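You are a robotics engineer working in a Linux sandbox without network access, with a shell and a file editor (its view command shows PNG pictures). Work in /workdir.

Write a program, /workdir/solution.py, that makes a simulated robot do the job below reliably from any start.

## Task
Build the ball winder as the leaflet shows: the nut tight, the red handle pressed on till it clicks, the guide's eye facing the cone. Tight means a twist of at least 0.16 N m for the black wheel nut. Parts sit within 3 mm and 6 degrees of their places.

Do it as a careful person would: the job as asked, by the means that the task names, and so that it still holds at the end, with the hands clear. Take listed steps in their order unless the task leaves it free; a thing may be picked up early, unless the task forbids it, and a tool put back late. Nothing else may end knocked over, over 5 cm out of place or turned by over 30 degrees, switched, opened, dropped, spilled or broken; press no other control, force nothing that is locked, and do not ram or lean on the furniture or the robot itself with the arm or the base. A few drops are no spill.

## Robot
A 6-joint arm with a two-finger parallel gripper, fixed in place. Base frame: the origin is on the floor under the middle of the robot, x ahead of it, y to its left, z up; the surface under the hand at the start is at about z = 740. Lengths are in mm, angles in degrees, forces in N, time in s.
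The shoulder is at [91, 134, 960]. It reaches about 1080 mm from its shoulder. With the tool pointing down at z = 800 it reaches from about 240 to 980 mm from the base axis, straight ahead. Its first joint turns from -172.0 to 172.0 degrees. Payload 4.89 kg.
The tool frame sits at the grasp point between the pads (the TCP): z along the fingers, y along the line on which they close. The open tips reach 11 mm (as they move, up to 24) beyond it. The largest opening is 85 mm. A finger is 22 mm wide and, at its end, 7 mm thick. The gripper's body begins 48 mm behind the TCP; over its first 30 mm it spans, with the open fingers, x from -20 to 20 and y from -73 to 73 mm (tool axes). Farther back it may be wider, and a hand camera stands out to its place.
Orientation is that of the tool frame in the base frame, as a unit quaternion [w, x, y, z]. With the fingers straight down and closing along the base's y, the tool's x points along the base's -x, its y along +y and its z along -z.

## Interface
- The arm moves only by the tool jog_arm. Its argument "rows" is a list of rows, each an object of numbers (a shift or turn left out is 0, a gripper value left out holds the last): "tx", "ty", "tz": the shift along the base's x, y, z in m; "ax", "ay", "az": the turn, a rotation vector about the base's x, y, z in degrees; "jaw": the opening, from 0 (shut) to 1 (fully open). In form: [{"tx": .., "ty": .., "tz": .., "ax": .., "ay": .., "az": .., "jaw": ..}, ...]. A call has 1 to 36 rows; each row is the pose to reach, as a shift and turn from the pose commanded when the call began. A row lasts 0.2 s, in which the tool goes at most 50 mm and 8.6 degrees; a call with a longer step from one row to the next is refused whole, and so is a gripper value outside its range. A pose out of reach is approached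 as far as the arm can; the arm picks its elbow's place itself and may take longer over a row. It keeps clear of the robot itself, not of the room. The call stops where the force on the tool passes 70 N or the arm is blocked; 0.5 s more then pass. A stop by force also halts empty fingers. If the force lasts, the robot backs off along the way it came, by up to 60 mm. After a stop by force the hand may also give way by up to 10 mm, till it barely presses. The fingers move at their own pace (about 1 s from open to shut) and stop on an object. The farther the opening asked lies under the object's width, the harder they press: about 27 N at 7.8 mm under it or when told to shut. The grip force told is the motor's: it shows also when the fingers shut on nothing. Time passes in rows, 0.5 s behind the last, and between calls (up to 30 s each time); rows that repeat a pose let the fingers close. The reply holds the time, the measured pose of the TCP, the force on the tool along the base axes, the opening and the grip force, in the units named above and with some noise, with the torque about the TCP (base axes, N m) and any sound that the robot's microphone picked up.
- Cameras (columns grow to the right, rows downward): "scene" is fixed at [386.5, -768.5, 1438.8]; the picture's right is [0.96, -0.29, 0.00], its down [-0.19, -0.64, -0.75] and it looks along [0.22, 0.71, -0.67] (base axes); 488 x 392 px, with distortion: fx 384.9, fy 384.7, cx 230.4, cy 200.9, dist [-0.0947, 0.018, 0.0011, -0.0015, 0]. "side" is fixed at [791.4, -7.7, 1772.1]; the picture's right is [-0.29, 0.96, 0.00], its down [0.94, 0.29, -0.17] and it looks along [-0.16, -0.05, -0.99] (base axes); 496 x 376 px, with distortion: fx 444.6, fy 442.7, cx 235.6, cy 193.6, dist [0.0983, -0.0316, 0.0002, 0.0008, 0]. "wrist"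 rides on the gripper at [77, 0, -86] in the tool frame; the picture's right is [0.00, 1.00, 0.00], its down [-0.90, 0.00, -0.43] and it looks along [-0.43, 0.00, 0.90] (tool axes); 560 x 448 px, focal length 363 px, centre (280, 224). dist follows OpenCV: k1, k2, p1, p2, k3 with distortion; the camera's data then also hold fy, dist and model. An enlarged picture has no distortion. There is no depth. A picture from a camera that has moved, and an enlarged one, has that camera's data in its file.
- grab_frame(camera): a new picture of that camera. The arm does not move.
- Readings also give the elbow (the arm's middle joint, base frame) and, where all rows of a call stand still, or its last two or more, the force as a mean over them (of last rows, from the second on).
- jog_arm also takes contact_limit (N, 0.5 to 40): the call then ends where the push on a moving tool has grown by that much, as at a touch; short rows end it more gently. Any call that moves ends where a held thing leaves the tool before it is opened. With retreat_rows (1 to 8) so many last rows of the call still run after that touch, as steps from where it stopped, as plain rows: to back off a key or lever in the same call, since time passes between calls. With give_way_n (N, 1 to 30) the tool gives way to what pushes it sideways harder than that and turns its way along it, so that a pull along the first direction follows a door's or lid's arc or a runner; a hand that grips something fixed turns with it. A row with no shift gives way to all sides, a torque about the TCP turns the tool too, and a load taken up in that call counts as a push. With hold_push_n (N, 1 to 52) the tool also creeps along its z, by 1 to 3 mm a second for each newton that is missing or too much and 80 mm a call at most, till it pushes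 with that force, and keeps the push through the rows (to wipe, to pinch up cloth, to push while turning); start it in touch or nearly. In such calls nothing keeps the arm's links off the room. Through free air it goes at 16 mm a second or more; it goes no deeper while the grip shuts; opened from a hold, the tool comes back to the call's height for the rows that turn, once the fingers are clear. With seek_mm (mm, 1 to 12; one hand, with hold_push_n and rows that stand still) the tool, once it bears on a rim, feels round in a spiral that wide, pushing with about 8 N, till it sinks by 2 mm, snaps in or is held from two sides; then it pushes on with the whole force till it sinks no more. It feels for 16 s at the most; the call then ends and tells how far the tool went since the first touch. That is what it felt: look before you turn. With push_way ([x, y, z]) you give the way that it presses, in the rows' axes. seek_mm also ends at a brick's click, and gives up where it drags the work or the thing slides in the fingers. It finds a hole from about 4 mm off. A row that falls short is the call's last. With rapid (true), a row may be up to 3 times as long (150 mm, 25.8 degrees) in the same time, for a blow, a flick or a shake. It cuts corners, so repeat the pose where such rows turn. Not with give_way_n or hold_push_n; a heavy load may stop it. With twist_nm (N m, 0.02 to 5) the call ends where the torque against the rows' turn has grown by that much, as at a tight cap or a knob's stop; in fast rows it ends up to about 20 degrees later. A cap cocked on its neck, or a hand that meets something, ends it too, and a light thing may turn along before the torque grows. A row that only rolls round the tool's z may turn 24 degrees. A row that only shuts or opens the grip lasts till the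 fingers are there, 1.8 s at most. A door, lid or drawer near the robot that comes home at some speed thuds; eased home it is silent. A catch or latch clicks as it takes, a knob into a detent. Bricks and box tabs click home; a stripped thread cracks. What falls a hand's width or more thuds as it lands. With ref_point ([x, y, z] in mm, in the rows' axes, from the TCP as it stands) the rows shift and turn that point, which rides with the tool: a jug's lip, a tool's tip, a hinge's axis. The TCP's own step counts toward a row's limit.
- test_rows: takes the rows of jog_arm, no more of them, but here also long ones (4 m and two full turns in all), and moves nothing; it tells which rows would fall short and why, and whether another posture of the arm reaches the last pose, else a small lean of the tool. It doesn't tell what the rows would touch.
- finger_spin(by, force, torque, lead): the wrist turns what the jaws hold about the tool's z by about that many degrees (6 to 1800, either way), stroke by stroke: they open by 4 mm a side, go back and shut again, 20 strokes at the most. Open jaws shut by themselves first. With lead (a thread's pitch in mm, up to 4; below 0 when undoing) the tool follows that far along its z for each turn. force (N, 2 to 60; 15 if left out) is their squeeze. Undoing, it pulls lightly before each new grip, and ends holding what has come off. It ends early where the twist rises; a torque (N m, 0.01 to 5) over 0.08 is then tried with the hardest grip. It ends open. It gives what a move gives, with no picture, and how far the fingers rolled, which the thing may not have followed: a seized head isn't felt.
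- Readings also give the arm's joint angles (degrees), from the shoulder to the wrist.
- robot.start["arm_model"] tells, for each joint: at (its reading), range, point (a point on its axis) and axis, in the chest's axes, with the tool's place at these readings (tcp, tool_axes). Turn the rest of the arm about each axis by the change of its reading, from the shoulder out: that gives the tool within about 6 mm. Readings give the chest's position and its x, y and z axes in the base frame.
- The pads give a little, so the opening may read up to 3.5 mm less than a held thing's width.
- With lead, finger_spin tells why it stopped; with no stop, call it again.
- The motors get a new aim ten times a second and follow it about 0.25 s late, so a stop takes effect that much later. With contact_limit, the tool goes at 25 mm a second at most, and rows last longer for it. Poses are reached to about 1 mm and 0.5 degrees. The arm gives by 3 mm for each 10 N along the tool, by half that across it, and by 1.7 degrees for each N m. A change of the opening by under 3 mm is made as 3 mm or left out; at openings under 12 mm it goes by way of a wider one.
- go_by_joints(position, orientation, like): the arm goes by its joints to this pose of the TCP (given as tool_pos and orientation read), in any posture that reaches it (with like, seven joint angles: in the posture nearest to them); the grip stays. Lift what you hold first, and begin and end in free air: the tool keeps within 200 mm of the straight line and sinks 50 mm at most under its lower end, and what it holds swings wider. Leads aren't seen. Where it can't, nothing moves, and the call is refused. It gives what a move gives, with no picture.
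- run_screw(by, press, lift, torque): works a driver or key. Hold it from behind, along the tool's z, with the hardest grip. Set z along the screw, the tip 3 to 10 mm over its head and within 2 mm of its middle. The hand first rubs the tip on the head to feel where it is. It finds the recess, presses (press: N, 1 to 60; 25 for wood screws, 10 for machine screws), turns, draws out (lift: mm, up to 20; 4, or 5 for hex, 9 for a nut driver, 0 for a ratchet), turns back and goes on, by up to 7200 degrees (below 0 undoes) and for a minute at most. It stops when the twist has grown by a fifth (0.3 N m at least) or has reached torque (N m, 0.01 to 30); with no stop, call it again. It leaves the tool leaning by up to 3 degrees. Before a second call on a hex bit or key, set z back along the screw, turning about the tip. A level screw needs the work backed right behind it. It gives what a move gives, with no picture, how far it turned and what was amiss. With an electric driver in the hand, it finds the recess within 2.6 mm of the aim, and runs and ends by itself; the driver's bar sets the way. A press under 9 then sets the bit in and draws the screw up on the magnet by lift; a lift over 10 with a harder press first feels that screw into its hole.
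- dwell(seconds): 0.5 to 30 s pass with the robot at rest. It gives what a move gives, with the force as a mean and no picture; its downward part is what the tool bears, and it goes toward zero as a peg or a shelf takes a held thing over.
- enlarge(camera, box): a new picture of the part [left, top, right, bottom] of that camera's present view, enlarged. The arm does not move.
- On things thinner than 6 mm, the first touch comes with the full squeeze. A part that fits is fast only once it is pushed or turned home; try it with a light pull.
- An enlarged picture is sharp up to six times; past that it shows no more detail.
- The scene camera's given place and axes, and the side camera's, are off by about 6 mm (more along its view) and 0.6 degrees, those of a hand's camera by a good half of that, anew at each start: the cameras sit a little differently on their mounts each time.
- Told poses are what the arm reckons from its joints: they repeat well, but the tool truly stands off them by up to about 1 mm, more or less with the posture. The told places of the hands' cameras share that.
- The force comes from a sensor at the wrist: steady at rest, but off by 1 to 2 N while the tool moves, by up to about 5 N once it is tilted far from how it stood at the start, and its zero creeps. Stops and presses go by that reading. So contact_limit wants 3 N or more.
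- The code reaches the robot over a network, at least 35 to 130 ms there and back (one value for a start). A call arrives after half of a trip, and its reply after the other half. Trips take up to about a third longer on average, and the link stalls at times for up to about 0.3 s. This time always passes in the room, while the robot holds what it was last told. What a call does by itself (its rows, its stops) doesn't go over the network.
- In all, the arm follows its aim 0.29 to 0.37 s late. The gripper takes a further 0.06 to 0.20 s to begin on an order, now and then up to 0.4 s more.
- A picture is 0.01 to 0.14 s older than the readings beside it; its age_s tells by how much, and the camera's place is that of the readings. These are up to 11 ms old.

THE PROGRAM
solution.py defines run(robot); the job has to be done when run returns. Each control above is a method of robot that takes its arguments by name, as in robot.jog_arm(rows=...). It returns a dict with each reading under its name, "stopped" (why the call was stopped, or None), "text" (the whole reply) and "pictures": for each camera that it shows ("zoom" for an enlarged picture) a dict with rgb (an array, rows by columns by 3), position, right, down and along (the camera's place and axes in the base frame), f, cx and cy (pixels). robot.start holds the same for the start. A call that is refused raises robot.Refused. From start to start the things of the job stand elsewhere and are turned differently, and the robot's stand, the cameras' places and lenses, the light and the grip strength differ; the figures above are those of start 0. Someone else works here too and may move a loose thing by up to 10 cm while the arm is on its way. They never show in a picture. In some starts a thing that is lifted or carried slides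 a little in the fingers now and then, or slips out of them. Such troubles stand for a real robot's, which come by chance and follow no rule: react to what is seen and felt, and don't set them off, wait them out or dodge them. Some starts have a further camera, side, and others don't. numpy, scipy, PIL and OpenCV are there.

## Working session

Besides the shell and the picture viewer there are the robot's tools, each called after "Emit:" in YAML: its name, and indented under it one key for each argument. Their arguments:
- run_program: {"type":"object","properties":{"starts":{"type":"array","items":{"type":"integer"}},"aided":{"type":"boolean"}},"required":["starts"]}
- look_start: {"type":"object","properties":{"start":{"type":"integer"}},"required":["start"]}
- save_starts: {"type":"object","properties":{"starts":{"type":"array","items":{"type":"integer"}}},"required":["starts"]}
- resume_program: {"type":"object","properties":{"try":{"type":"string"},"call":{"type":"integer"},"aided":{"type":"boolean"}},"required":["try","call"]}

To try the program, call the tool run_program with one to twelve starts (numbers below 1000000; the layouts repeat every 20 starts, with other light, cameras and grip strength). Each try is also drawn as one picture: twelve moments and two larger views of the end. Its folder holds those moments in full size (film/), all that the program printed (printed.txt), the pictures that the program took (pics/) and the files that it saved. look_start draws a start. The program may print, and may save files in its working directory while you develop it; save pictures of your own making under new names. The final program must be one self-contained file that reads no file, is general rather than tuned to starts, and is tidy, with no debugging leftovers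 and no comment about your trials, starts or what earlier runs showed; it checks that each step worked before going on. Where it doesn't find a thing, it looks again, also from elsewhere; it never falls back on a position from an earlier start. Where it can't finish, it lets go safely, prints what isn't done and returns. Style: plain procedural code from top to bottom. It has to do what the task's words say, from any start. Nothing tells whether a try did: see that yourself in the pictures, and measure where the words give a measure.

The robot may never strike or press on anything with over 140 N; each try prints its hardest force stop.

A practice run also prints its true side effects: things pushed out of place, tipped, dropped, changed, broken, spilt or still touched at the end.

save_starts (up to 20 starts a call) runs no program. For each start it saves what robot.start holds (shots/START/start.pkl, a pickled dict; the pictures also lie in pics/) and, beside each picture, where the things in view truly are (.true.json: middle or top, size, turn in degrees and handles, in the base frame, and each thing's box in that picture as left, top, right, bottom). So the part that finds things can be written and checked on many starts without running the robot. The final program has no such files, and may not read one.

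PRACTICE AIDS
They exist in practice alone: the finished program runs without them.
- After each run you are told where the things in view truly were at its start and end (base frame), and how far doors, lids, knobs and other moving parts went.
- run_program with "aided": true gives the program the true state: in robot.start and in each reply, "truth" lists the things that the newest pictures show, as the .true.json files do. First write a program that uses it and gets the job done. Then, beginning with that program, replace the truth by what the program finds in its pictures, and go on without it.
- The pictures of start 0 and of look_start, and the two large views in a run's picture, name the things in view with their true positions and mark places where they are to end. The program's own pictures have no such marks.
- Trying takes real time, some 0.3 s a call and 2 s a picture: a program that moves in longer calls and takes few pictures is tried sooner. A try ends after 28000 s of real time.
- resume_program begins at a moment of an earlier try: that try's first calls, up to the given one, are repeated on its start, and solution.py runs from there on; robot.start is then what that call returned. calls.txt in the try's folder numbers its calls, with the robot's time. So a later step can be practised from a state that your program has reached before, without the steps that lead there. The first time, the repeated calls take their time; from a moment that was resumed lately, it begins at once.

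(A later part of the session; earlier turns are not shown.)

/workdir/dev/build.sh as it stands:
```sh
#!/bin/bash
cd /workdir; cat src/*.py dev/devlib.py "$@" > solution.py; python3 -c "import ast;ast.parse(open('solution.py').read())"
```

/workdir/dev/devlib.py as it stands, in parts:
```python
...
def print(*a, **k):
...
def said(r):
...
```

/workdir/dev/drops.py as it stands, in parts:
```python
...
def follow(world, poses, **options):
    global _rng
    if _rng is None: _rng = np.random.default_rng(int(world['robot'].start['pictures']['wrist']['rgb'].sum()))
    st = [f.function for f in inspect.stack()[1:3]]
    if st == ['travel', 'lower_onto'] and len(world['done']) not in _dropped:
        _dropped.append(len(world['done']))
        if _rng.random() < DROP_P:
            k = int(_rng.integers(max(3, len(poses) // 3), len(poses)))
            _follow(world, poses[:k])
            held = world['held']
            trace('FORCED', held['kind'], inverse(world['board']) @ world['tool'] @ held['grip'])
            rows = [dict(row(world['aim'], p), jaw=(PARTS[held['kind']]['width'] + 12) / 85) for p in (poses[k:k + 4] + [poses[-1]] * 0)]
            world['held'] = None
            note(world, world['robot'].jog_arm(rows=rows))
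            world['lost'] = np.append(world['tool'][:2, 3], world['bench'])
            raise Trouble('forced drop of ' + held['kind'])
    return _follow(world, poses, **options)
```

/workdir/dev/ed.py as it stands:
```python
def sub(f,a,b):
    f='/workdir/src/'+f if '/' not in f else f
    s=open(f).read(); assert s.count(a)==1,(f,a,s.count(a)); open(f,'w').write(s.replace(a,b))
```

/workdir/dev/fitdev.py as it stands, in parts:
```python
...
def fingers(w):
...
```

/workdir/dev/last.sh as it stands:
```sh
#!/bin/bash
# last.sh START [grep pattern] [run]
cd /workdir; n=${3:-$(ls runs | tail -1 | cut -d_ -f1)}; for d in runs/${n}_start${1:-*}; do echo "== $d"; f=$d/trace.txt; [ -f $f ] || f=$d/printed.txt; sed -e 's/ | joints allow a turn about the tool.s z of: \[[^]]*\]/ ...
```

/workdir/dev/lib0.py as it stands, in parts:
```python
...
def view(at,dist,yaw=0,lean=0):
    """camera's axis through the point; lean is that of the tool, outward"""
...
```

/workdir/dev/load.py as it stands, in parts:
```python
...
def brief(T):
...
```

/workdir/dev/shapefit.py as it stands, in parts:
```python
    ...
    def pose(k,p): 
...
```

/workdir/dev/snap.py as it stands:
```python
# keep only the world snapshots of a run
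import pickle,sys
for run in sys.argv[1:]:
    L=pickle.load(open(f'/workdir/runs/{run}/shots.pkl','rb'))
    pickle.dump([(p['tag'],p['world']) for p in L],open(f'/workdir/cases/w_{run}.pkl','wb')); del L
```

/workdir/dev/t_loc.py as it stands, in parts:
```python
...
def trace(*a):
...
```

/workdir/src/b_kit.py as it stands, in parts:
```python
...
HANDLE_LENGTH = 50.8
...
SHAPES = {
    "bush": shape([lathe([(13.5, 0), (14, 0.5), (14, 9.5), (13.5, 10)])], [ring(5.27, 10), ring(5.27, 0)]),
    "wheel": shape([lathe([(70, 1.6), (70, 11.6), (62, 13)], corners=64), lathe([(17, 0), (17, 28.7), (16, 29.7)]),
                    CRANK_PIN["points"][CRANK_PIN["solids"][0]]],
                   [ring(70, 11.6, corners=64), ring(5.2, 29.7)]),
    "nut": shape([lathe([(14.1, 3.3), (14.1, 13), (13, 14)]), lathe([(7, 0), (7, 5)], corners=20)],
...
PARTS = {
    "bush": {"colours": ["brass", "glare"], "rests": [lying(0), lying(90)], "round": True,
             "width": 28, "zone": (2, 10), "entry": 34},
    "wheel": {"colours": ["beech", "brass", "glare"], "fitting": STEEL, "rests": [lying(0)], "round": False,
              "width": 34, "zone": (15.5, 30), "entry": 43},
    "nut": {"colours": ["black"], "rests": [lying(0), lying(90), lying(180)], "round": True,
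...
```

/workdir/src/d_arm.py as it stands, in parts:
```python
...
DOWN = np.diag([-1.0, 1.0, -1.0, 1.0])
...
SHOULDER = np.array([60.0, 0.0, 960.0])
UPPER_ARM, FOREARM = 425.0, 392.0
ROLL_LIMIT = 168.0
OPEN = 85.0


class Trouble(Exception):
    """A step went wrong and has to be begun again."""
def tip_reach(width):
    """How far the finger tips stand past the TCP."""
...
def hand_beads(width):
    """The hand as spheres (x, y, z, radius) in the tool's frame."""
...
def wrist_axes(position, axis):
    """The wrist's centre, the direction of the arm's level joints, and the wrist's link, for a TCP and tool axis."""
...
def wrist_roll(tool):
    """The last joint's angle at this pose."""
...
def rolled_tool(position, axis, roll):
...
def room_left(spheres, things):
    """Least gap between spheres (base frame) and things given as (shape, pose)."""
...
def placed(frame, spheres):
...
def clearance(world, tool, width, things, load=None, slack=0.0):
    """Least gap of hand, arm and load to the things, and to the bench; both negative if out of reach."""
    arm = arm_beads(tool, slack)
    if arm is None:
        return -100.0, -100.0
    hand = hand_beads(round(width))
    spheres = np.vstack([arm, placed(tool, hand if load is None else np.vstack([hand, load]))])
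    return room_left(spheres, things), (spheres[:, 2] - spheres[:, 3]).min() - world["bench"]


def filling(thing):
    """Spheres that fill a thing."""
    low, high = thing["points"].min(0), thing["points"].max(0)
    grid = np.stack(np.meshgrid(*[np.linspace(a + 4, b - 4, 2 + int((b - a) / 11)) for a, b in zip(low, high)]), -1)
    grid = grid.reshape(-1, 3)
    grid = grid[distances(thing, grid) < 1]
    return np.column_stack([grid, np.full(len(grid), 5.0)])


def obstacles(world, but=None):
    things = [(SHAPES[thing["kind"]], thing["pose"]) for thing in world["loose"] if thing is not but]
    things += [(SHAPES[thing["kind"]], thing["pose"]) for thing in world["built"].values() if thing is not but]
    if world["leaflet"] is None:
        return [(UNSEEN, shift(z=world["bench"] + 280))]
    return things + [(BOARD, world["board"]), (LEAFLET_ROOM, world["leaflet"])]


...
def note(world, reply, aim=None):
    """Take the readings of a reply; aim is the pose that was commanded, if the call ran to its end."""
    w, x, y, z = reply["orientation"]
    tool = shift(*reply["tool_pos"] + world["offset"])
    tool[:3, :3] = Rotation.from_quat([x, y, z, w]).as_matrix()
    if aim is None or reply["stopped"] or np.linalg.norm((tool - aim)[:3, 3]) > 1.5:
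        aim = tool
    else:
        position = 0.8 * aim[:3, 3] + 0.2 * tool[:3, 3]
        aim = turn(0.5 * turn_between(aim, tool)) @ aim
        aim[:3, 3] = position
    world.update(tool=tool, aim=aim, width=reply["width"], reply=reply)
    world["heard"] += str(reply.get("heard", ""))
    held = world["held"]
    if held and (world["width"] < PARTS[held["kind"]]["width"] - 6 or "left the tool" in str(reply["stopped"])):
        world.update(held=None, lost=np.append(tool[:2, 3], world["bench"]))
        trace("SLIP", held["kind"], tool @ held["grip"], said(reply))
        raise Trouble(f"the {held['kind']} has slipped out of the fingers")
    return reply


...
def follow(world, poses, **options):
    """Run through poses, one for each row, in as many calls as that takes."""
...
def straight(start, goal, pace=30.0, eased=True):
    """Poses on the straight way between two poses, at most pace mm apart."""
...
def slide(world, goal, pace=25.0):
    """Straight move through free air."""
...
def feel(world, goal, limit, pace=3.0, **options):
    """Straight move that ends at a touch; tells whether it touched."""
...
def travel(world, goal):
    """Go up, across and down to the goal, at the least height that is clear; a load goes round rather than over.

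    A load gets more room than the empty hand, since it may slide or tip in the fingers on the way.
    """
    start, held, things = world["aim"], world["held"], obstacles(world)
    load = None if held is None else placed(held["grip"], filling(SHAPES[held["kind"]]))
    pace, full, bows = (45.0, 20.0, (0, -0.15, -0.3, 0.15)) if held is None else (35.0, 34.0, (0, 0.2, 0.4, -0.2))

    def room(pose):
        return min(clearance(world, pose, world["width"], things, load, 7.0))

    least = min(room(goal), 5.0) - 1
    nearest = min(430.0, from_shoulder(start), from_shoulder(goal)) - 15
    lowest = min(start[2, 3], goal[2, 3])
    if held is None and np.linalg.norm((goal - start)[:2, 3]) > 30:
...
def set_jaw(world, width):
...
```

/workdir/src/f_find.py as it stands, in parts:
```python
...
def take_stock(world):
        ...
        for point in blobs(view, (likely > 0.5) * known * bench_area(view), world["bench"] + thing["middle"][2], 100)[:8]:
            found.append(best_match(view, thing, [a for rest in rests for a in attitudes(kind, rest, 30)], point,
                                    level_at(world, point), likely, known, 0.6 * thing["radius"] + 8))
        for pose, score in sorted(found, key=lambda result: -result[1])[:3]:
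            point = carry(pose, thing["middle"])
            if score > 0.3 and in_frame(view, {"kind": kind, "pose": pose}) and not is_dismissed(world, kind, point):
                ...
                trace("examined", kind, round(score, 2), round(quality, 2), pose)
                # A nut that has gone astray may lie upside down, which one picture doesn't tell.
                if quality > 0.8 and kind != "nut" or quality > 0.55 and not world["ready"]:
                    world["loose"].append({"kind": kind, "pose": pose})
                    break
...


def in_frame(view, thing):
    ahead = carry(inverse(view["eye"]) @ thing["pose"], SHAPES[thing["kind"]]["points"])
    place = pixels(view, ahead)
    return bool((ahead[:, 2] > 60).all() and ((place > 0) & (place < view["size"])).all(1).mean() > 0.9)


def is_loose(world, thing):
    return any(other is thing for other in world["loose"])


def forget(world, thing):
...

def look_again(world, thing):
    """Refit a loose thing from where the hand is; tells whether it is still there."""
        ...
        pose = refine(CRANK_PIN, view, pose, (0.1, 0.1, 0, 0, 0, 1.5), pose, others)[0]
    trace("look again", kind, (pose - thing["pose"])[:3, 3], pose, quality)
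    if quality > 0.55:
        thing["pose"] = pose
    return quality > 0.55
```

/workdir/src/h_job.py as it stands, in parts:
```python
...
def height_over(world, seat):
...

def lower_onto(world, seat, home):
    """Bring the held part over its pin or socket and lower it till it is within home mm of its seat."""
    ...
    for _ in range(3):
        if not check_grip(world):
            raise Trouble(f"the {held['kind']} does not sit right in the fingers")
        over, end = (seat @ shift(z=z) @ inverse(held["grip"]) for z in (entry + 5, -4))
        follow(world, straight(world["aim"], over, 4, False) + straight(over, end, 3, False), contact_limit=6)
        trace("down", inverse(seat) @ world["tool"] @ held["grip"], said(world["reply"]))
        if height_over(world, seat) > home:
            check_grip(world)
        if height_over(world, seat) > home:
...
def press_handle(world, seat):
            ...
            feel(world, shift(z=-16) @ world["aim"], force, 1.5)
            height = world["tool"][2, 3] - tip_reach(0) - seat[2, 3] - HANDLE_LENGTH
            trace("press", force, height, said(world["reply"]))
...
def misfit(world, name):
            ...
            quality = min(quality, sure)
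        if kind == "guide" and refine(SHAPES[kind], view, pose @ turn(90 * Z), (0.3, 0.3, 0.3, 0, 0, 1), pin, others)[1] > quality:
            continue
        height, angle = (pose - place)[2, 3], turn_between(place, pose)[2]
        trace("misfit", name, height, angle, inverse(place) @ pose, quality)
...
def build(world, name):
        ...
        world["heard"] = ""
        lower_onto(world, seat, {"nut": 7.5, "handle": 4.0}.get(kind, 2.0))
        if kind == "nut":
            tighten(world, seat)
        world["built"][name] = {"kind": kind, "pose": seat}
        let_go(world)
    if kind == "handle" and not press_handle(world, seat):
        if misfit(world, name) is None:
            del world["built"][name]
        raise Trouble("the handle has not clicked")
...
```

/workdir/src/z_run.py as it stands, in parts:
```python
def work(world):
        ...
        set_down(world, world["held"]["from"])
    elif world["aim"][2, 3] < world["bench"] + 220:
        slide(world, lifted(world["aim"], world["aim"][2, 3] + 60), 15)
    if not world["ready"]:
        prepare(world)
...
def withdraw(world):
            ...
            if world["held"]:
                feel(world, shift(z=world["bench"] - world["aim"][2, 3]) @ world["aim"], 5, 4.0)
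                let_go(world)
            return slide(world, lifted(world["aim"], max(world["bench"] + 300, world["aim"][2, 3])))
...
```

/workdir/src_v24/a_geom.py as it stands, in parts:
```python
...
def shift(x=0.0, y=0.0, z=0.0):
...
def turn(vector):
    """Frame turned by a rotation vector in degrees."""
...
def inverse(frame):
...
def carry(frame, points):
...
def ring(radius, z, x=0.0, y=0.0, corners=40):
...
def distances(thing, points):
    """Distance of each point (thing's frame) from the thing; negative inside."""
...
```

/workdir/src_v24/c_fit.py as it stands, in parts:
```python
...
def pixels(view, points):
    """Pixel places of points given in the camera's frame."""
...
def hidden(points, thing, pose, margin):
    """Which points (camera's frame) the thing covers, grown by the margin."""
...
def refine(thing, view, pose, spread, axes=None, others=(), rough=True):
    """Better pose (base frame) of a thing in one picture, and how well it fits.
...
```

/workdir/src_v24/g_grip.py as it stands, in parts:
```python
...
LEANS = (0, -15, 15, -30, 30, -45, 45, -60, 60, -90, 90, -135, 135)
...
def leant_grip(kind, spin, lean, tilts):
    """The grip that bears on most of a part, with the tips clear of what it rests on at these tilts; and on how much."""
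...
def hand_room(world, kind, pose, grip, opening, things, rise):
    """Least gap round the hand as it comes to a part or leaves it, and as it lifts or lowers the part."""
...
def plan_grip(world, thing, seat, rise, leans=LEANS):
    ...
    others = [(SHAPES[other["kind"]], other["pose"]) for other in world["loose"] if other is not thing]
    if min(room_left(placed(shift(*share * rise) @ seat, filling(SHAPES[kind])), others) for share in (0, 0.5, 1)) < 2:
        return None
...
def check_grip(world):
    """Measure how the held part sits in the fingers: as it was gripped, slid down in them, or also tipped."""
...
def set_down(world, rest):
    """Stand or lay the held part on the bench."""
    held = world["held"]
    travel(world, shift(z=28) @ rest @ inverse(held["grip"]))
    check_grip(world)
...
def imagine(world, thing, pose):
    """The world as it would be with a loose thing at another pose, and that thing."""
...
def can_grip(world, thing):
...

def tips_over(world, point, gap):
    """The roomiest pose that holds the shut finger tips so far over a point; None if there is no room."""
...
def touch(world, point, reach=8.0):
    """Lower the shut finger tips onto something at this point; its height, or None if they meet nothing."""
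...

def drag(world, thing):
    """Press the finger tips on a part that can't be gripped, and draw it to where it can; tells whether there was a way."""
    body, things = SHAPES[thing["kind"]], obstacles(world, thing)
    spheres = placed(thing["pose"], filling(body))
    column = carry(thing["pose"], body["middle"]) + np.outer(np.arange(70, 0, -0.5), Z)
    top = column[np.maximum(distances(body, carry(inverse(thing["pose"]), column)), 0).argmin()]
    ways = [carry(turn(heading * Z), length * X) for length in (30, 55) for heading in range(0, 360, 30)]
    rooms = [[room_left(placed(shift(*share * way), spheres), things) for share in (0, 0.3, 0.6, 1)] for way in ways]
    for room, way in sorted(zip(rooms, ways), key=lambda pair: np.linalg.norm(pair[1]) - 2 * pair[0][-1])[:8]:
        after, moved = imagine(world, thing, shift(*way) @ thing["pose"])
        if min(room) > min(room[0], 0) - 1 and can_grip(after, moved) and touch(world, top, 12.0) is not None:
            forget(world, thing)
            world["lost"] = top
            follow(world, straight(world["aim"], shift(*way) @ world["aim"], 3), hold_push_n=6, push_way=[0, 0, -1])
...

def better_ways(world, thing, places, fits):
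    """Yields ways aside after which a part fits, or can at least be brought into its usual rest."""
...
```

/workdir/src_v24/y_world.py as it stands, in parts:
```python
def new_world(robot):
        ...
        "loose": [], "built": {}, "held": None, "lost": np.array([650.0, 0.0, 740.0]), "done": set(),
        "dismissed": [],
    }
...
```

```bash
cd /workdir; cp -r src src_v26; python3 - <<'E'
exec(open('dev/ed.py').read())
# arm keeps more room to the bench
sub('d_arm.py','''    hand = hand_beads(round(width))
    spheres = np.vstack([arm, placed(tool, hand if load is None else np.vstack([hand, load]))])
    return room_left(spheres, things), (spheres[:, 2] - spheres[:, 3]).min() - world["bench"]
''','''    hand = placed(tool, np.vstack([hand_beads(round(width))] + ([] if load is None else [load])))
    lowest = min((hand[:, 2] - hand[:, 3]).min(), (arm[:, 2] - arm[:, 3]).min() - ARM_MARGIN)
    return room_left(np.vstack([arm, hand]), things), lowest - world["bench"]
''')
sub('d_arm.py','''ROLL_LIMIT = 168.0
''','''ROLL_LIMIT = 168.0
ARM_MARGIN = 18.0
''')
sub('d_arm.py','''def obstacles(world, but=None):''','''def room_at(world, tool):
    """Least gap round the hand and what it holds, if it were at this pose."""
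    held = world["held"]
    load = None if held is None else placed(held["grip"], filling_of(held["kind"]))
    return min(clearance(world, tool, world["width"], obstacles(world), load, 7.0))


def obstacles(world, but=None):''')
sub('d_arm.py','''def filling(thing):
    """Spheres that fill a thing."""
''','''@functools.cache
def filling(kind):
    """Spheres that fill a part."""
    thing = SHAPES[kind]
''')
sub('d_arm.py','filling_of(held','filling(held')
sub('d_arm.py','''    start, held, things = world["aim"], world["held"], obstacles(world)
    load = None if held is None else placed(held["grip"], filling(SHAPES[held["kind"]]))
''','''    start, held, room = world["aim"], world["held"], functools.partial(room_at, world)
''')
sub('d_arm.py','''
    def room(pose):
        return min(clearance(world, pose, world["width"], things, load, 7.0))

    least''','''    least''')
sub('g_grip.py','filling(SHAPES[kind])','filling(kind)')
sub('g_grip.py','filling(body)','filling(thing["kind"])')
# set down
sub('g_grip.py','''    """Stand or lay the held part on the bench."""
    held = world["held"]
''','''    """Stand or lay the held part on the bench, turned another way if there is no room for the arm as it is."""
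    held, spot = world["held"], shift(*rest[:3, 3])
    rest = max((spot @ turn(heading * Z) @ inverse(spot) @ rest for heading in (0, 90, -90, 180)),
               key=lambda pose: min(room_at(world, shift(z=8) @ pose @ inverse(held["grip"])), 0))
''')
# drag
sub('g_grip.py','''    column = carry(thing["pose"], body["middle"]) + np.outer(np.arange(70, 0, -0.5), Z)
    top = column[np.maximum(distances(body, carry(inverse(thing["pose"]), column)), 0).argmin()]
    ways = [carry(turn(heading * Z), length * X) for length in (30, 55) for heading in range(0, 360, 30)]
    rooms = [[room_left(placed(shift(*share * way), spheres), things) for share in (0, 0.3, 0.6, 1)] for way in ways]
    for room, way in sorted(zip(rooms, ways), key=lambda pair: np.linalg.norm(pair[1]) - 2 * pair[0][-1])[:8]:
        after, moved = imagine(world, thing, shift(*way) @ thing["pose"])
        if min(room) > min(room[0], 0) - 1 and can_grip(after, moved) and touch(world, top, 12.0) is not None:
            forget(world, thing)
''','''    tops = (top_over(thing, body["middle"] * [1, 1, share]) for share in (1, 0.7, 1.3, 0.4))
    top = next((top for top in tops if tips_over(world, top, 12.0) is not None), None)
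    if top is None:
        return False
    tool = shift(z=-12) @ tips_over(world, top, 12.0)
    ways = [carry(turn(heading * Z), length * X) for length in (30, 55) for heading in range(0, 360, 30)]
    rooms = [[room_left(placed(shift(*share * way), spheres), things) for share in (0, 0.3, 0.6, 1)] for way in ways]
    for room, way in sorted(zip(rooms, ways), key=lambda pair: np.linalg.norm(pair[1]) - 2 * pair[0][-1])[:12]:
        hand = min(min(clearance(world, shift(*share * way) @ tool, 0, things)) for share in (0.3, 0.6, 1))
        free = hand > 0 and min(room) > min(room[0], 0) - 1
        if free and can_grip(*imagine(world, thing, shift(*way) @ thing["pose"])) and touch(world, top, 12.0) is not None:
            forget(world, thing)
''')
sub('g_grip.py','''def drag(world, thing):''','''def top_over(thing, point):
    """The highest point of a part over a point inside it (part's frame)."""
    column = carry(thing["pose"], point) + np.outer(np.arange(70, 0, -0.5), Z)
    return column[np.maximum(distances(SHAPES[thing["kind"]], carry(inverse(thing["pose"]), column)), 0).argmin()]


def drag(world, thing):''')
# finding
sub('f_find.py','''def in_frame(view, thing):
    ahead = carry(inverse(view["eye"]) @ thing["pose"], SHAPES[thing["kind"]]["points"])
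    place = pixels(view, ahead)
    return bool((ahead[:, 2] > 60).all() and ((place > 0) & (place < view["size"])).all(1).mean() > 0.9)
''','''def in_frame(view, thing):
    """Whether a part lies inside the picture and clear of the fingers."""
    ahead = carry(inverse(view["eye"]) @ thing["pose"], SHAPES[thing["kind"]]["points"])
    place = pixels(view, ahead)
    seen = ((place > 0) & (place < view["size"])).all(1)
    for cover in view["covers"]:
        seen &= ~hidden(ahead, *cover)
    return bool((ahead[:, 2] > 60).all() and seen.mean() > 0.9)
''')
sub('f_find.py','''                # A nut that has gone astray may lie upside down, which one picture doesn't tell.
                if quality > 0.8 and kind != "nut" or quality > 0.55 and not world["ready"]:
''','''                # One picture doesn't do for a stray nut, which may lie upside down, or for a part missed twice.
                plain = quality > 0.8 and kind != "nut" and world["misses"][kind] < 2
                if plain or quality > 0.55 and not world["ready"]:
''')
sub('f_find.py','''def look_again(world, thing):''','''def eye_is_across(view, pose, quality, others):
    """Whether the guide fits the picture better when it is turned by a quarter."""
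    return refine(SHAPES["guide"], view, pose @ turn(90 * Z), (1, 1, 0.3, 0, 0, 1), others=others)[1] > max(quality, 0.6) + 0.05


def look_again(world, thing):''')
sub('f_find.py','''    trace("look again", kind, (pose - thing["pose"])[:3, 3], pose, quality)
    if quality > 0.55:
        thing["pose"] = pose
    return quality > 0.55
''','''    trace("look again", kind, (pose - thing["pose"])[:3, 3], pose, quality)
    if kind == "guide" and eye_is_across(view, pose, quality, others):
        thing["pose"] = pose @ turn(90 * Z)
        raise Trouble("the guide's eye faces another way than it seemed to")
    if quality > 0.55:
        thing["pose"] = pose
    world["misses"][kind] = 0 if quality > 0.55 else world["misses"][kind] + 1
    return quality > 0.55
''')
sub('y_world.py','''"dismissed": [],''','''"dismissed": [], "misses": collections.Counter(),''')
# steps
sub('h_job.py','''        if kind == "guide" and refine(SHAPES[kind], view, pose @ turn(90 * Z), (0.3, 0.3, 0.3, 0, 0, 1), pin, others)[1] > quality:
            continue
''','''        if kind == "guide" and eye_is_across(view, pose, quality, others):
            del world["built"][name]
            world["loose"].append({"kind": kind, "pose": pose @ turn(90 * Z)})
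            raise Trouble("the guide's eye does not face the cone")
''')
sub('h_job.py','''def lower_onto(world, seat, home):''','''def tap_round(world, seat, home):
    """Lift the part a little and lower it again, all round the first try, till it goes in.

    The guide is too long to be rubbed over the board: it would tip in the fingers.
    """
    first = shift(z=3) @ world["aim"]
    spots = np.vstack([ring(1.4, 0, corners=6), ring(2.7, 0, corners=12)])
    for over in (shift(*spot) @ first for spot in spots):
        rows = [shift(z=3) @ world["aim"], over, over] + straight(over, shift(z=-22) @ over, 2, False)
        follow(world, rows, contact_limit=6)
        trace("tap", inverse(seat) @ world["tool"] @ world["held"]["grip"], said(world["reply"]))
        if height_over(world, seat) < PARTS["guide"]["entry"] - 4:
            break
    if height_over(world, seat) > home:
        feel(world, shift(z=-14) @ world["aim"], 10, 2.0)


def lower_onto(world, seat, home):''')
sub('h_job.py','''        if not check_grip(world):
            raise Trouble(f"the {held['kind']} does not sit right in the fingers")
''','''        seen = check_grip(world)
        if not seen or min(clearance(world, seat @ inverse(held["grip"]), world["width"], obstacles(world), slack=7)) < -6:
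            raise Trouble(f"the {held['kind']} does not sit right in the fingers")
''')
sub('h_job.py','''        if height_over(world, seat) > home:
            note(world''','''        if held["kind"] == "guide" and height_over(world, seat) > entry - 4:
            tap_round(world, seat, home)
        elif height_over(world, seat) > home:
            note(world''')
sub('h_job.py','''        lower_onto(world, seat, {"nut": 7.5, "handle": 4.0}.get(kind, 2.0))
''','''        try:
            lower_onto(world, seat, {"nut": 7.5, "handle": 4.0}.get(kind, 2.0))
        except Trouble:
            # A part that slips over its place may have dropped onto it; the step's check will tell.
            if kind != "nut" and not world["held"] and np.linalg.norm((world["lost"] - seat[:3, 3])[:2]) < 12:
                world["built"][name] = {"kind": kind, "pose": seat}
            raise
''')
sub('d_arm.py','''lost=np.append(tool[:2, 3], world["bench"]))''','''lost=np.append((tool @ held["grip"])[:2, 3], world["bench"]))''')
sub('z_run.py','''    elif world["aim"][2, 3] < world["bench"] + 220:
''','''    elif world["aim"][2, 3] < world["bench"] + 220:
        set_jaw(world, world["width"] + 9)
''')
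sub('z_run.py','''                feel(world, shift(z=world["bench"] - world["aim"][2, 3]) @ world["aim"], 5, 4.0)
''','''                depth = max(clearance(world, world["aim"], world["width"], [], slack=12)[1], 0)
                feel(world, shift(z=-depth) @ world["aim"], 5, 4.0)
''')
E
grep -n "lost" src/*.py
```

```text
src/d_arm.py:163:        world.update(held=None, lost=np.append((tool @ held["grip"])[:2, 3], world["bench"]))
src/g_grip.py:102:    world["lost"] = thing["pose"][:3, 3]
src/g_grip.py:161:    world["lost"] = rest[:3, 3]
src/g_grip.py:276:            world["lost"] = top
src/h_job.py:36:        survey(world, (things[0]["pose"][:3, 3] + seat[:3, 3]) / 2 if whole else world["lost"])
src/h_job.py:202:            world["lost"] = thing["pose"][:3, 3]
src/h_job.py:225:            if kind != "nut" and not world["held"] and np.linalg.norm((world["lost"] - seat[:3, 3])[:2]) < 12:
src/y_world.py:8:        "loose": [], "built": {}, "held": None, "lost": np.array([650.0, 0.0, 740.0]), "done": set(),
```

```bash
cd /workdir; cat > dev/offs.py <<'E'
# practice only: aim the guide beside its socket
_lower = lower_onto
def lower_onto(world, seat, home):
    if world['held']['kind'] == 'guide':
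        a = np.random.default_rng(int(world['robot'].start['pictures']['wrist']['rgb'].sum())).uniform(0, 360)
        trace('OFFSET', a)
        seat = seat @ shift(*carry(turn(a * Z), 1.9 * X))
    return _lower(world, seat, home)
E
sed -i "s/st == \['travel', 'lower_onto'\]/st == ['travel', 'lower_onto']/" dev/drops.py; dev/build.sh dev/drops.py dev/offs.py
```

```text
(no output)
```

Emit:
run_program:
  starts: [14,17,42,54]

```text
start 14: the program ran to its end; ended at 567 s after 197 calls; force stops 0; side effects: none; picture: runs/027_start14/film.png
truly, at the start (base frame, mm): brass bush middle [160.0, 689.0, 745.0], turned 61.0 degrees; brass bush middle [218.0, 879.0, 745.0], turned -157.0 degrees; drive wheel middle [677.0, 614.0, 758.0], turned 95.0 degrees; slanted spindle head middle [49.0, 696.0, 776.0], turned 134.0 degrees; winding cone middle [127.0, 851.0, 783.0], turned 74.0 degrees; yarn guide middle [659.0, 448.0, 796.0], turned -154.0 degrees; black wheel nut middle [214.0, 501.0, 747.0], turned 171.0 degrees; red crank handle middle [483.0, 610.0, 752.0], turned -36.0 degrees; drilled offcut middle [565.0, 416.0, 751.0], turned -45.0 degrees
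truly, at the end (base frame, mm): brass bush middle [294.0, 744.0, 763.0], turned 45.0 degrees; brass bush middle [357.0, 682.0, 763.0], turned 177.0 degrees; drive wheel middle [356.0, 682.0, 786.0], turned -45.0 degrees; slanted spindle head middle [294.0, 744.0, 804.0], turned -46.0 degrees; winding cone middle [131.0, 871.0, 764.0], turned 40.0 degrees; yarn guide middle [659.0, 448.0, 796.0], turned -154.0 degrees; black wheel nut middle [357.0, 682.0, 806.0], turned 171.0 degrees; red crank handle middle [483.0, 610.0, 752.0], turned -36.0 degrees
Trouble: forced drop of bush.
Trouble: the spindle's bush is not on its place.
Trouble: the cone has slipped out of the fingers.
Trouble: there is no way to grip the cone.
Trouble: there is no way to grip the cone.
Trouble: there is no way to grip the cone.
Trouble: there is no way to grip the cone.
Not done: cone, handle, guide.

start 17: the program ran to its end; ended at 939 s after 357 calls; force stops 0; side effects: none; picture: runs/027_start17/film.png
truly, at the start (base frame, mm): brass bush middle [861.0, 293.0, 745.0], turned -116.0 degrees; brass bush middle [813.0, 387.0, 745.0], turned -8.0 degrees; drive wheel middle [738.0, -216.0, 758.0], turned -107.0 degrees; slanted spindle head middle [554.0, 44.0, 776.0], turned -180.0 degrees; winding cone middle [727.0, 250.0, 783.0], turned -114.0 degrees; yarn guide middle [669.0, -457.0, 796.0], turned -136.0 degrees; black wheel nut middle [767.0, 80.0, 747.0], turned 72.0 degrees; red crank handle middle [454.0, -278.0, 752.0], turned -122.0 degrees
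truly, at the end (base frame, mm): brass bush middle [684.0, 68.0, 763.0], turned -116.0 degrees; brass bush middle [684.0, -20.0, 763.0], turned -48.0 degrees; drive wheel middle [684.0, -20.0, 786.0], turned -91.0 degrees; slanted spindle head middle [684.0, 68.0, 804.0], turned -89.0 degrees; winding cone middle [683.0, 84.0, 850.0], turned 17.0 degrees; yarn guide middle [640.0, 88.0, 767.0], turned 134.0 degrees; black wheel nut middle [684.0, -20.0, 806.0], turned 60.0 degrees; red crank handle middle [684.0, -62.0, 808.0], turned 44.0 degrees
Trouble: forced drop of bush.
Trouble: forced drop of wheel.
Trouble: forced drop of cone.
Trouble: forced drop of handle.
Trouble: forced drop of guide.
Trouble: the guide is not on its place.
Trouble: there is no clear way for the hand.
Trouble: there is no clear way for the hand.
Trouble: there is no clear way for the hand.
Trouble: there is no clear way for the hand.
Not done: guide.

start 42: the program ran to its end; ended at 683 s after 248 calls; force stops 0; side effects: none; picture: runs/027_start42/film.png
truly, at the start (base frame, mm): brass bush middle [891.0, 267.0, 745.0], turned 134.0 degrees; brass bush middle [932.0, 194.0, 745.0], turned 111.0 degrees; drive wheel middle [803.0, -230.0, 758.0], turned -11.0 degrees; slanted spindle head middle [698.0, 153.0, 776.0], turned 169.0 degrees; winding cone middle [715.0, 265.0, 783.0], turned 89.0 degrees; yarn guide middle [965.0, -250.0, 796.0], turned -150.0 degrees; black wheel nut middle [653.0, 39.0, 747.0], turned 108.0 degrees; red crank handle middle [609.0, -269.0, 752.0], turned -120.0 degrees
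truly, at the end (base frame, mm): brass bush middle [834.0, -20.0, 763.0], turned 104.0 degrees; brass bush middle [834.0, 69.0, 763.0], turned 111.0 degrees; drive wheel middle [834.0, -20.0, 786.0], turned -88.0 degrees; slanted spindle head middle [834.0, 68.0, 804.0], turned -90.0 degrees; winding cone middle [834.0, 83.0, 850.0], turned 39.0 degrees; yarn guide middle [835.0, 152.0, 800.0], turned 90.0 degrees; black wheel nut middle [834.0, -20.0, 806.0], turned 108.0 degrees; red crank handle middle [836.0, -62.0, 808.0], turned -76.0 degrees; ball winder leaflet middle [1114.0, -6.0, 873.0], turned -89.0 degrees
Trouble: forced drop of cone.
Trouble: the handle has slipped out of the fingers.
The ball winder is built.

start 54: the program ran to its end; ended at 847 s after 310 calls; force stops 0; side effects: none; picture: runs/027_start54/film.png
truly, at the start (base frame, mm): brass bush middle [160.0, 689.0, 745.0], turned 61.0 degrees; brass bush middle [218.0, 879.0, 745.0], turned -157.0 degrees; drive wheel middle [677.0, 614.0, 758.0], turned 95.0 degrees; slanted spindle head middle [49.0, 696.0, 776.0], turned 134.0 degrees; winding cone middle [127.0, 851.0, 783.0], turned 74.0 degrees; yarn guide middle [659.0, 448.0, 796.0], turned -154.0 degrees; black wheel nut middle [214.0, 501.0, 747.0], turned 171.0 degrees; red crank handle middle [483.0, 610.0, 752.0], turned -36.0 degrees
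truly, at the end (base frame, mm): brass bush middle [294.0, 745.0, 763.0], turned 48.0 degrees; brass bush middle [357.0, 682.0, 763.0], turned -176.0 degrees; drive wheel middle [356.0, 682.0, 786.0], turned -44.0 degrees; slanted spindle head middle [294.0, 744.0, 804.0], turned -43.0 degrees; winding cone middle [283.0, 754.0, 850.0], turned 60.0 degrees; yarn guide middle [234.0, 803.0, 800.0], turned -45.0 degrees; black wheel nut middle [357.0, 682.0, 806.0], turned 176.0 degrees; red crank handle middle [387.0, 653.0, 808.0], turned 152.0 degrees; ball winder leaflet middle [512.0, 920.0, 873.0], turned -45.0 degrees
Trouble: forced drop of bush.
Trouble: forced drop of wheel.
Trouble: the spindle is not where it was.
Trouble: forced drop of spindle.
Trouble: forced drop of handle.
The ball winder is built.
```

```bash
cd /workdir; dev/last.sh 14 | sed -n '/PLAN cone/,$p' | grep -v free | cut -c1-200 | head -12; dev/last.sh 17 | sed -n '/FORCED guide/,$p' | grep -v free | cut -c1-200 | head -20; dev/last.sh '*' 'OFFSET|tap' | cut -c1-150; python3 dev/snap.py 027_start14 027_start17; python3 dev/t_plan.py cone 027_start14
```

```text
 PLAN cone 50 -210 -15 [126.31 852.07 795.15 | yaw -105.0 tilt 165.0>75] #54
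 look again cone [0.89 1.38 0. ] [126.67 851.45 740.05 | yaw -0.0 tilt 0.0>92] 0.96 #55
 gripped cone 35.5 23.6 [16.44 0.20 52.75 | yaw 104.6 tilt 165.1>-180] #55
 SLIP cone [278.21 758.84 863.74 | yaw 134.6 tilt 19.8>135] F: [0.0, 0.4, 0.9] | row 15: the held thing left the tool #55
>> Trouble: the cone has slipped out of the fingers.
 F: [0.0, 0.4, 0.9] | row 15: the held thing left the tool #55
 examined cone 0.56 0.11 [144.98 856.12 740.05 | yaw 0.0 tilt 0.0>30] #57
 examined cone 0.34 0.0 None #58
 located cone 4 [144.45 851.82 782.65] [158.29 840.74 774.20 | yaw 61.5 tilt 103.4>133] 0.91 #62
>> Trouble: there is no way to grip the cone.
 F: [0.3, 1.6, 1.1] #63
>> Trouble: there is no way to grip the cone.
 FORCED guide [-0.54 115.44 86.79 | yaw 90.0 tilt 0.2>-164] #82
>> Trouble: forced drop of guide.
 F: [-1.0, -1.1, 2.6] #82
 misfit guide 4.73 -0.09 [-0.08 -0.08 4.73 | yaw -0.1 tilt 0.0>-118] 0.19 #83
 misfit guide 4.89 0.06 [0.05 -0.14 4.89 | yaw 0.1 tilt 0.0>-33] 0.08 #84
 misfit guide -4.81 0.03 [-0.09 0.02 -4.81 | yaw 0.0 tilt 0.0>174] 0.08 #85
 misfit guide 7.25 -0.11 [-0.07 -0.27 7.25 | yaw -0.1 tilt 0.0>-102] 0.13 #86
>> Trouble: the guide is not on its place.
 F: [0.7, -0.3, 0.6] #86
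 examined guide 0.47 0.33 [674.71 124.75 758.16 | yaw 133.5 tilt 0.0>146] #88
 examined guide 0.34 0.42 [664.89 115.10 758.16 | yaw 134.3 tilt 0.0>128] #89
 located guide 4 [671.63 125.47 813.51] [635.40 93.33 761.78 | yaw 49.5 tilt 26.4>-15] 0.19 #93
 located guide 4 [648.44 86.65 752.4 ] [681.32 130.41 767.18 | yaw 134.4 tilt 89.6>-136] 0.76 #97
 dragged [-30. 0. 0.] F: [-1.8, -1.0, 2.8] #98
 examined guide 0.34 0.32 [666.41 113.99 758.16 | yaw 130.5 tilt 0.0>-43] #100
 located guide 4 [649.31 89.66 752.4 ] [681.40 130.12 767.07 | yaw -45.6 tilt 89.4>-136] 0.8 #104
 dragged [-30. 0. 0.] F: [-1.3, -0.9, 2.6] #105
 examined guide 0.31 0.39 [628.81 77.82 758.16 | yaw 133.2 tilt 0.0>-176] #107
 located guide 4 [630.58 81.99 795.51] [679.10 126.75 767.14 | yaw -46.4 tilt 89.5>-136] 0.86 #111
>> Trouble: there is no clear way for the hand.
== runs/027_start14
== runs/027_start17
 OFFSET 151.48 #82
== runs/027_start42
 OFFSET 224.24 #79
 tap [0.35 -1.47 14.06 | yaw 0.0 tilt 0.1>-168] F: [-0.1, 0.9, -0.1] | row 8: touch #81
 tap [1.45 -0.98 14.36 | yaw 0.1 tilt 0.2>136] F: [0.4, 1.0, -0.4] | row 8: touch #81
 tap [1.25 0.94 0.18 | yaw -0.0 tilt 0.1>-116] F: [-0.6, 0.6, -0.3] | row 14: touch #81
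== runs/027_start54
 OFFSET 34.47 #98
 tap [-0.82 -0.96 14.32 | yaw 0.0 tilt 0.1>165] F: [1.6, -3.2, 5.3] | row 8: touch #100
 tap [0.67 -1.46 14.22 | yaw 0.0 tilt 0.1>165] F: [1.6, -2.4, 4.6] | row 8: touch #100
 tap [1.38 -0.61 14.32 | yaw 0.0 tilt 0.1>165] F: [1.0, -3.0, 4.6] | row 8: touch #100
 tap [2.23 0.94 14.32 | yaw 0.0 tilt 0.1>165] F: [1.1, -3.3, 4.9] | row 8: touch #100
 tap [-0.17 1.80 14.02 | yaw 0.0 tilt 0.1>165] F: [1.4, -2.8, 5.1] | row 8: touch #100
 tap [-0.95 0.46 13.92 | yaw 0.0 tilt 0.1>165] F: [0.9, -2.8, 4.4] | row 8: touch #100
 tap [-1.95 -2.76 0.25 | yaw 0.0 tilt 0.2>109] F: [2.0, -2.5, 5.3] | row 14: touch #100
027_start14 take_stock/free_places [316.88 720.23 758.05 | yaw 44.9 tilt 0.0>-140]
[[  0.28   0.7   -0.66 158.29]
 [  0.52   0.46   0.72 840.74]
 [  0.81  -0.54  -0.23 774.2 ]
 [  0.     0.     0.     1.  ]]
can grip False direct False
0 []
-15 []
15 []
-30 []
30 []
-45 []
45 []
-60 []
60 []
-90 []
90 []
-135 []
135 []
```

```bash
cd /workdir; cat > dev/x7.py <<'E'
exec(open('/workdir/dev/load.py').read())
tag,w=pickle.load(open('/workdir/cases/w_027_start14.pkl','rb'))[-1]
kind='cone'; th=[t for t in w['loose'] if t['kind']==kind][0]
def stretch(tool):
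    wrist, side, link = wrist_axes(tool[:3, 3], tool[:3,2]); end = wrist - 100 * link - 127 * side
    return np.linalg.norm(end - SHOULDER - 7 * side)
for lean in LEANS:
    g,b=leant_grip(kind,0,lean,(103,103))
    for spin in range(0,360,15):
        G=turn(spin*Z)@g; T=th['pose']@G
        if abs(T[2,1])<0.14 and T[2,2]<0: print(lean,spin,round(b,1),brief(T),round(stretch(T)),round(wrist_roll(T)),np.round(clearance(w,T,50,obstacles(w)),1),hand_room(w,kind,th['pose'],G,50,obstacles(w,th),40*Z))
top=top_over(th,SHAPES[kind]['middle']); print(top,tips_over(w,top,12.))
E
python3 dev/x7.py; dev/last.sh 17 | tail -22 | grep -v free | cut -c1-200;  python3 dev/ov.py 027_start17 98 105 111 112 2>&1 | tail -1; tail -12 runs/027_start17/calls.txt
```

```text
-15 150 29.9 [125.51 876.60 764.10 | yaw 19.6 tilt 91.6>-48] 1054 -5 [-100. -100.] -1.0
15 330 29.9 [125.51 876.60 764.10 | yaw -160.4 tilt 91.6>-48] 1054 175 [-100. -100.] -1.0
-30 150 29.8 [125.59 876.62 765.15 | yaw -35.5 tilt 106.5>-50] 1011 -19 [-100. -100.] -1.0
30 330 29.8 [125.59 876.62 765.15 | yaw 144.5 tilt 106.5>-50] 1011 161 [-100. -100.] -1.0
-45 150 27.1 [122.45 880.64 769.83 | yaw -42.1 tilt 121.5>-51] 970 -30 [-100. -100.] -1.0
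45 330 27.1 [122.45 880.64 769.83 | yaw 137.9 tilt 121.5>-51] 970 150 [-100. -100.] -1.0
-60 150 22.2 [125.34 877.70 773.00 | yaw -44.7 tilt 136.4>-53] 921 -40 [-100. -100.] -1.0
60 330 22.2 [125.34 877.70 773.00 | yaw 135.3 tilt 136.4>-53] 921 140 [-100. -100.] -1.0
-90 150 19.3 [129.87 873.14 778.18 | yaw -47.5 tilt 166.0>-64] 822 -52 [-100. -100.] -1.0
90 330 19.3 [129.87 873.14 778.18 | yaw 132.5 tilt 166.0>-64] 822 128 [-100. -100.] -1.0
-135 150 27.1 [133.21 868.90 773.62 | yaw -50.8 tilt 148.2>138] 692 -59 [-1.5  8.9] -1.0
135 330 27.1 [133.21 868.90 773.62 | yaw 129.2 tilt 148.2>138] 692 121 [-1.5  8.9] -1.0
[130.26 871.27 781.84] [[ -0.23  -0.97   0.   130.26]
 [ -0.97   0.23   0.   871.27]
 [  0.     0.    -1.   817.64]
 [  0.     0.     0.     1.  ]]
 located guide 4 [630.58 81.99 795.51] [679.10 126.75 767.14 | yaw -46.4 tilt 89.5>-136] 0.86 #111
>> Trouble: there is no clear way for the hand.
 F: [-1.6, -1.2, 2.4] | mean force: [-1.45, -1.33, 2.32] #112
>> Trouble: there is no clear way for the hand.
 F: [-1.3, -1.0, 2.0] | mean force: [-1.3, -1.02, 2.01] #114
>> Trouble: there is no clear way for the hand.
 F: [-0.8, -1.2, 2.1] | mean force: [-0.82, -1.1, 2.15] #116
>> Trouble: there is no clear way for the hand.
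 F: [-0.2, -0.8, 1.7] | mean force: [-0.19, -0.74, 1.47] #118
>> Not done: guide.
346 913.0 s jog_arm
347 915.3 s jog_arm
348 915.4 s grab_frame
349 919.6 s jog_arm
350 924.5 s jog_arm
351 926.8 s jog_arm
352 926.9 s grab_frame
353 928.0 s jog_arm
354 930.3 s jog_arm
355 930.4 s grab_frame
356 934.6 s jog_arm
357 938.8 s jog_arm
```

View /workdir/runs/027_start17/film.png

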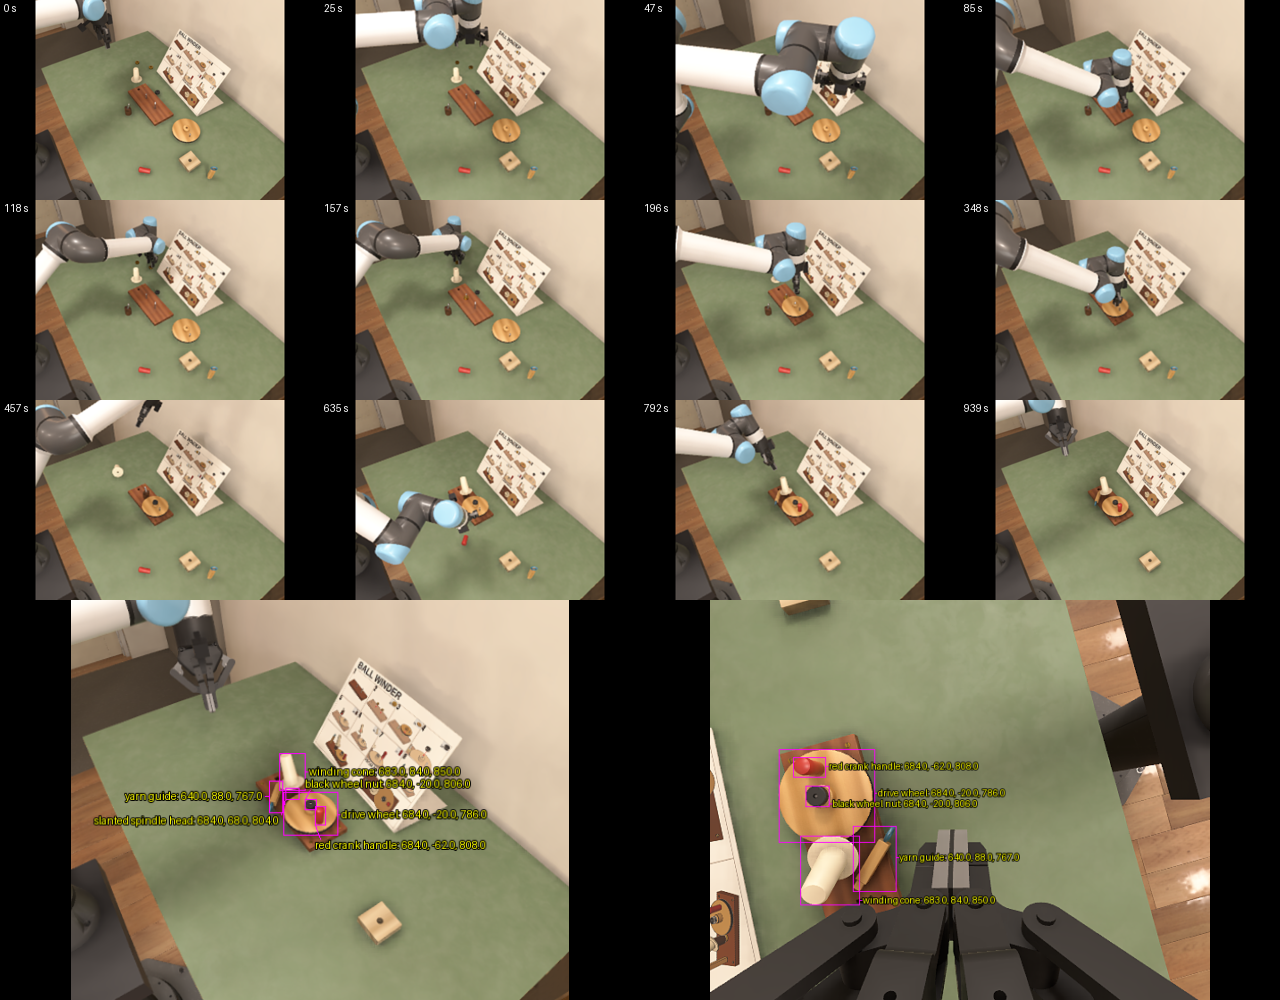

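```bash
cd /workdir; python3 - <<'E'
exec(open('dev/ed.py').read())
s=open('src/g_grip.py').read()
a=s.index('def tips_over('); b=s.index('def better_ways(')
new='''def lowest_tips(tool):
    """The lowest point of the shut finger tips."""
    spheres = placed(tool, hand_beads(0))
    bottoms = spheres[:, :3] - spheres[:, 3:] * Z
    return bottoms[bottoms[:, 2] < bottoms[:, 2].min() + 0.4].mean(0)


def tips_over(world, point):
    """The roomiest pose that holds the shut finger tips at a point and can be reached from above; None if there is none."""
    things, choices = obstacles(world), []
    for axis in [-Z] + [carry(turn(heading * Z) @ turn(25 * Y), -Z) for heading in range(0, 360, 45)]:
        for roll in range(-150, 151, 30):
            tool = rolled_tool(point, axis, roll)
            tool = shift(*point - lowest_tips(tool)) @ tool
            room = min(6, *(clearance(world, shift(z=rise) @ tool, 0, things)[0] for rise in (0, 20, 45, 80)))
            choices.append((room - 0.005 * abs(roll) - 50 * (1 + axis[2]) if room > 2 else -np.inf, tool))
        if choices and max(merit for merit, _ in choices) > 2:
            break
    merit, tool = max(choices, key=lambda choice: choice[0])
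    return tool if merit > -np.inf else None


def touch(world, point, reach=8.0):
    """Lower the shut finger tips onto something at this point; its height, or None if they meet nothing."""
    tool = tips_over(world, point + reach * Z)
    if tool is None:
        return None
    set_jaw(world, 0)
    travel(world, tool)
    return lowest_tips(world["tool"])[2] if feel(world, shift(z=-2 * reach) @ tool, 4, 1.5) else None


def top_over(thing, point):
    """The highest point of a part over a point inside it (part's frame)."""
    column = carry(thing["pose"], point) + np.outer(np.arange(70, 0, -0.5), Z)
    return column[np.maximum(distances(SHAPES[thing["kind"]], carry(inverse(thing["pose"]), column)), 0).argmin()]


def drag(world, thing):
    """Press the finger tips on a part that can't be gripped, and draw it to where it can; tells whether there was a way."""
    tops = [top_over(thing, SHAPES[thing["kind"]]["middle"] * [1, 1, share]) for share in (1, 1.2, 0.7, 1.4, 0.4)]
    holds = [(top, tool) for top in tops if (tool := tips_over(world, top + 12 * Z)) is not None]
    if not holds:
        return False
    top, tool = min(holds, key=lambda hold: round(hold[1][2, 2], 2))
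    spheres, things = placed(thing["pose"], filling(thing["kind"])), obstacles(world, thing)
    ways = [carry(turn(heading * Z), length * X) for length in (30, 55, 80) for heading in range(0, 360, 30)]
    rooms = [[room_left(placed(shift(*share * way), spheres), things) for share in (0, 0.3, 0.6, 1)] for way in ways]
    for room, way in sorted(zip(rooms, ways), key=lambda pair: np.linalg.norm(pair[1]) - 2 * min(pair[0][-1], 30)):
        hand = min(min(clearance(world, shift(*share * way - 12 * Z) @ tool, 0, things)) for share in (0.3, 0.6, 1))
        if hand > 0 and min(room) > min(room[0], 0) - 1 and can_grip(*imagine(world, thing, shift(*way) @ thing["pose"])):
            touched = touch(world, top, 12.0) is not None
            forget(world, thing)
            world["lost"] = top
            if touched:
                follow(world, straight(world["aim"], shift(*way) @ world["aim"], 3), hold_push_n=6, push_way=[0, 0, -1])
                trace("dragged", way, world["tool"], said(world["reply"]))
            slide(world, shift(z=40) @ world["aim"], 8)
            return True
    return False


'''
open('src/g_grip.py','w').write(s[:a]+new+s[b:])
sub('h_job.py','''height = world["tool"][2, 3] - tip_reach(0) - seat[2, 3] - HANDLE_LENGTH''','''height = lowest_tips(world["tool"])[2] - seat[2, 3] - HANDLE_LENGTH''')
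E
cat > dev/x7.py <<'E'
exec(open('/workdir/dev/load.py').read())
class Stop(Exception): pass
def touch(world,top,reach):
    print('touch',top,brief(tips_over(world,top+reach*Z))); return 1
def follow(world,poses,**k): print('way',(poses[-1]-world['aim'])[:3,3]); raise Stop
for run,kind in (('027_start14','cone'),('027_start17','guide')):
    tag,w=pickle.load(open(f'/workdir/cases/w_{run}.pkl','rb'))[-1]
    th=[t for t in w['loose'] if t['kind']==kind][0]
    t=time.time()
    try: print(drag(w,th))
    except Stop: pass
    print(time.time()-t)
print(lowest_tips(DOWN),tip_reach(0))
E
python3 dev/x7.py
```

```text
touch [130.26 871.27 781.84] [130.26 871.27 817.64 | yaw -103.4 tilt 180.0>0]
way [-27.5  -47.63   0.  ]
0.969735860824585
touch [631.01  80.94 776.27] [631.01 80.94 812.07 | yaw 24.6 tilt 180.0>0]
way [-27.5   47.63   0.  ]
1.662339210510254
[  0.    0.  -23.8] 23.8
```

```bash
cd /workdir; python3 - <<'E'
exec(open('dev/ed.py').read())
sub('g_grip.py','if choices and max(merit','if max(merit')
E
rm -f runs/02[456]*/shots.pkl; dev/build.sh dev/drops.py
```

```text
(no output)
```

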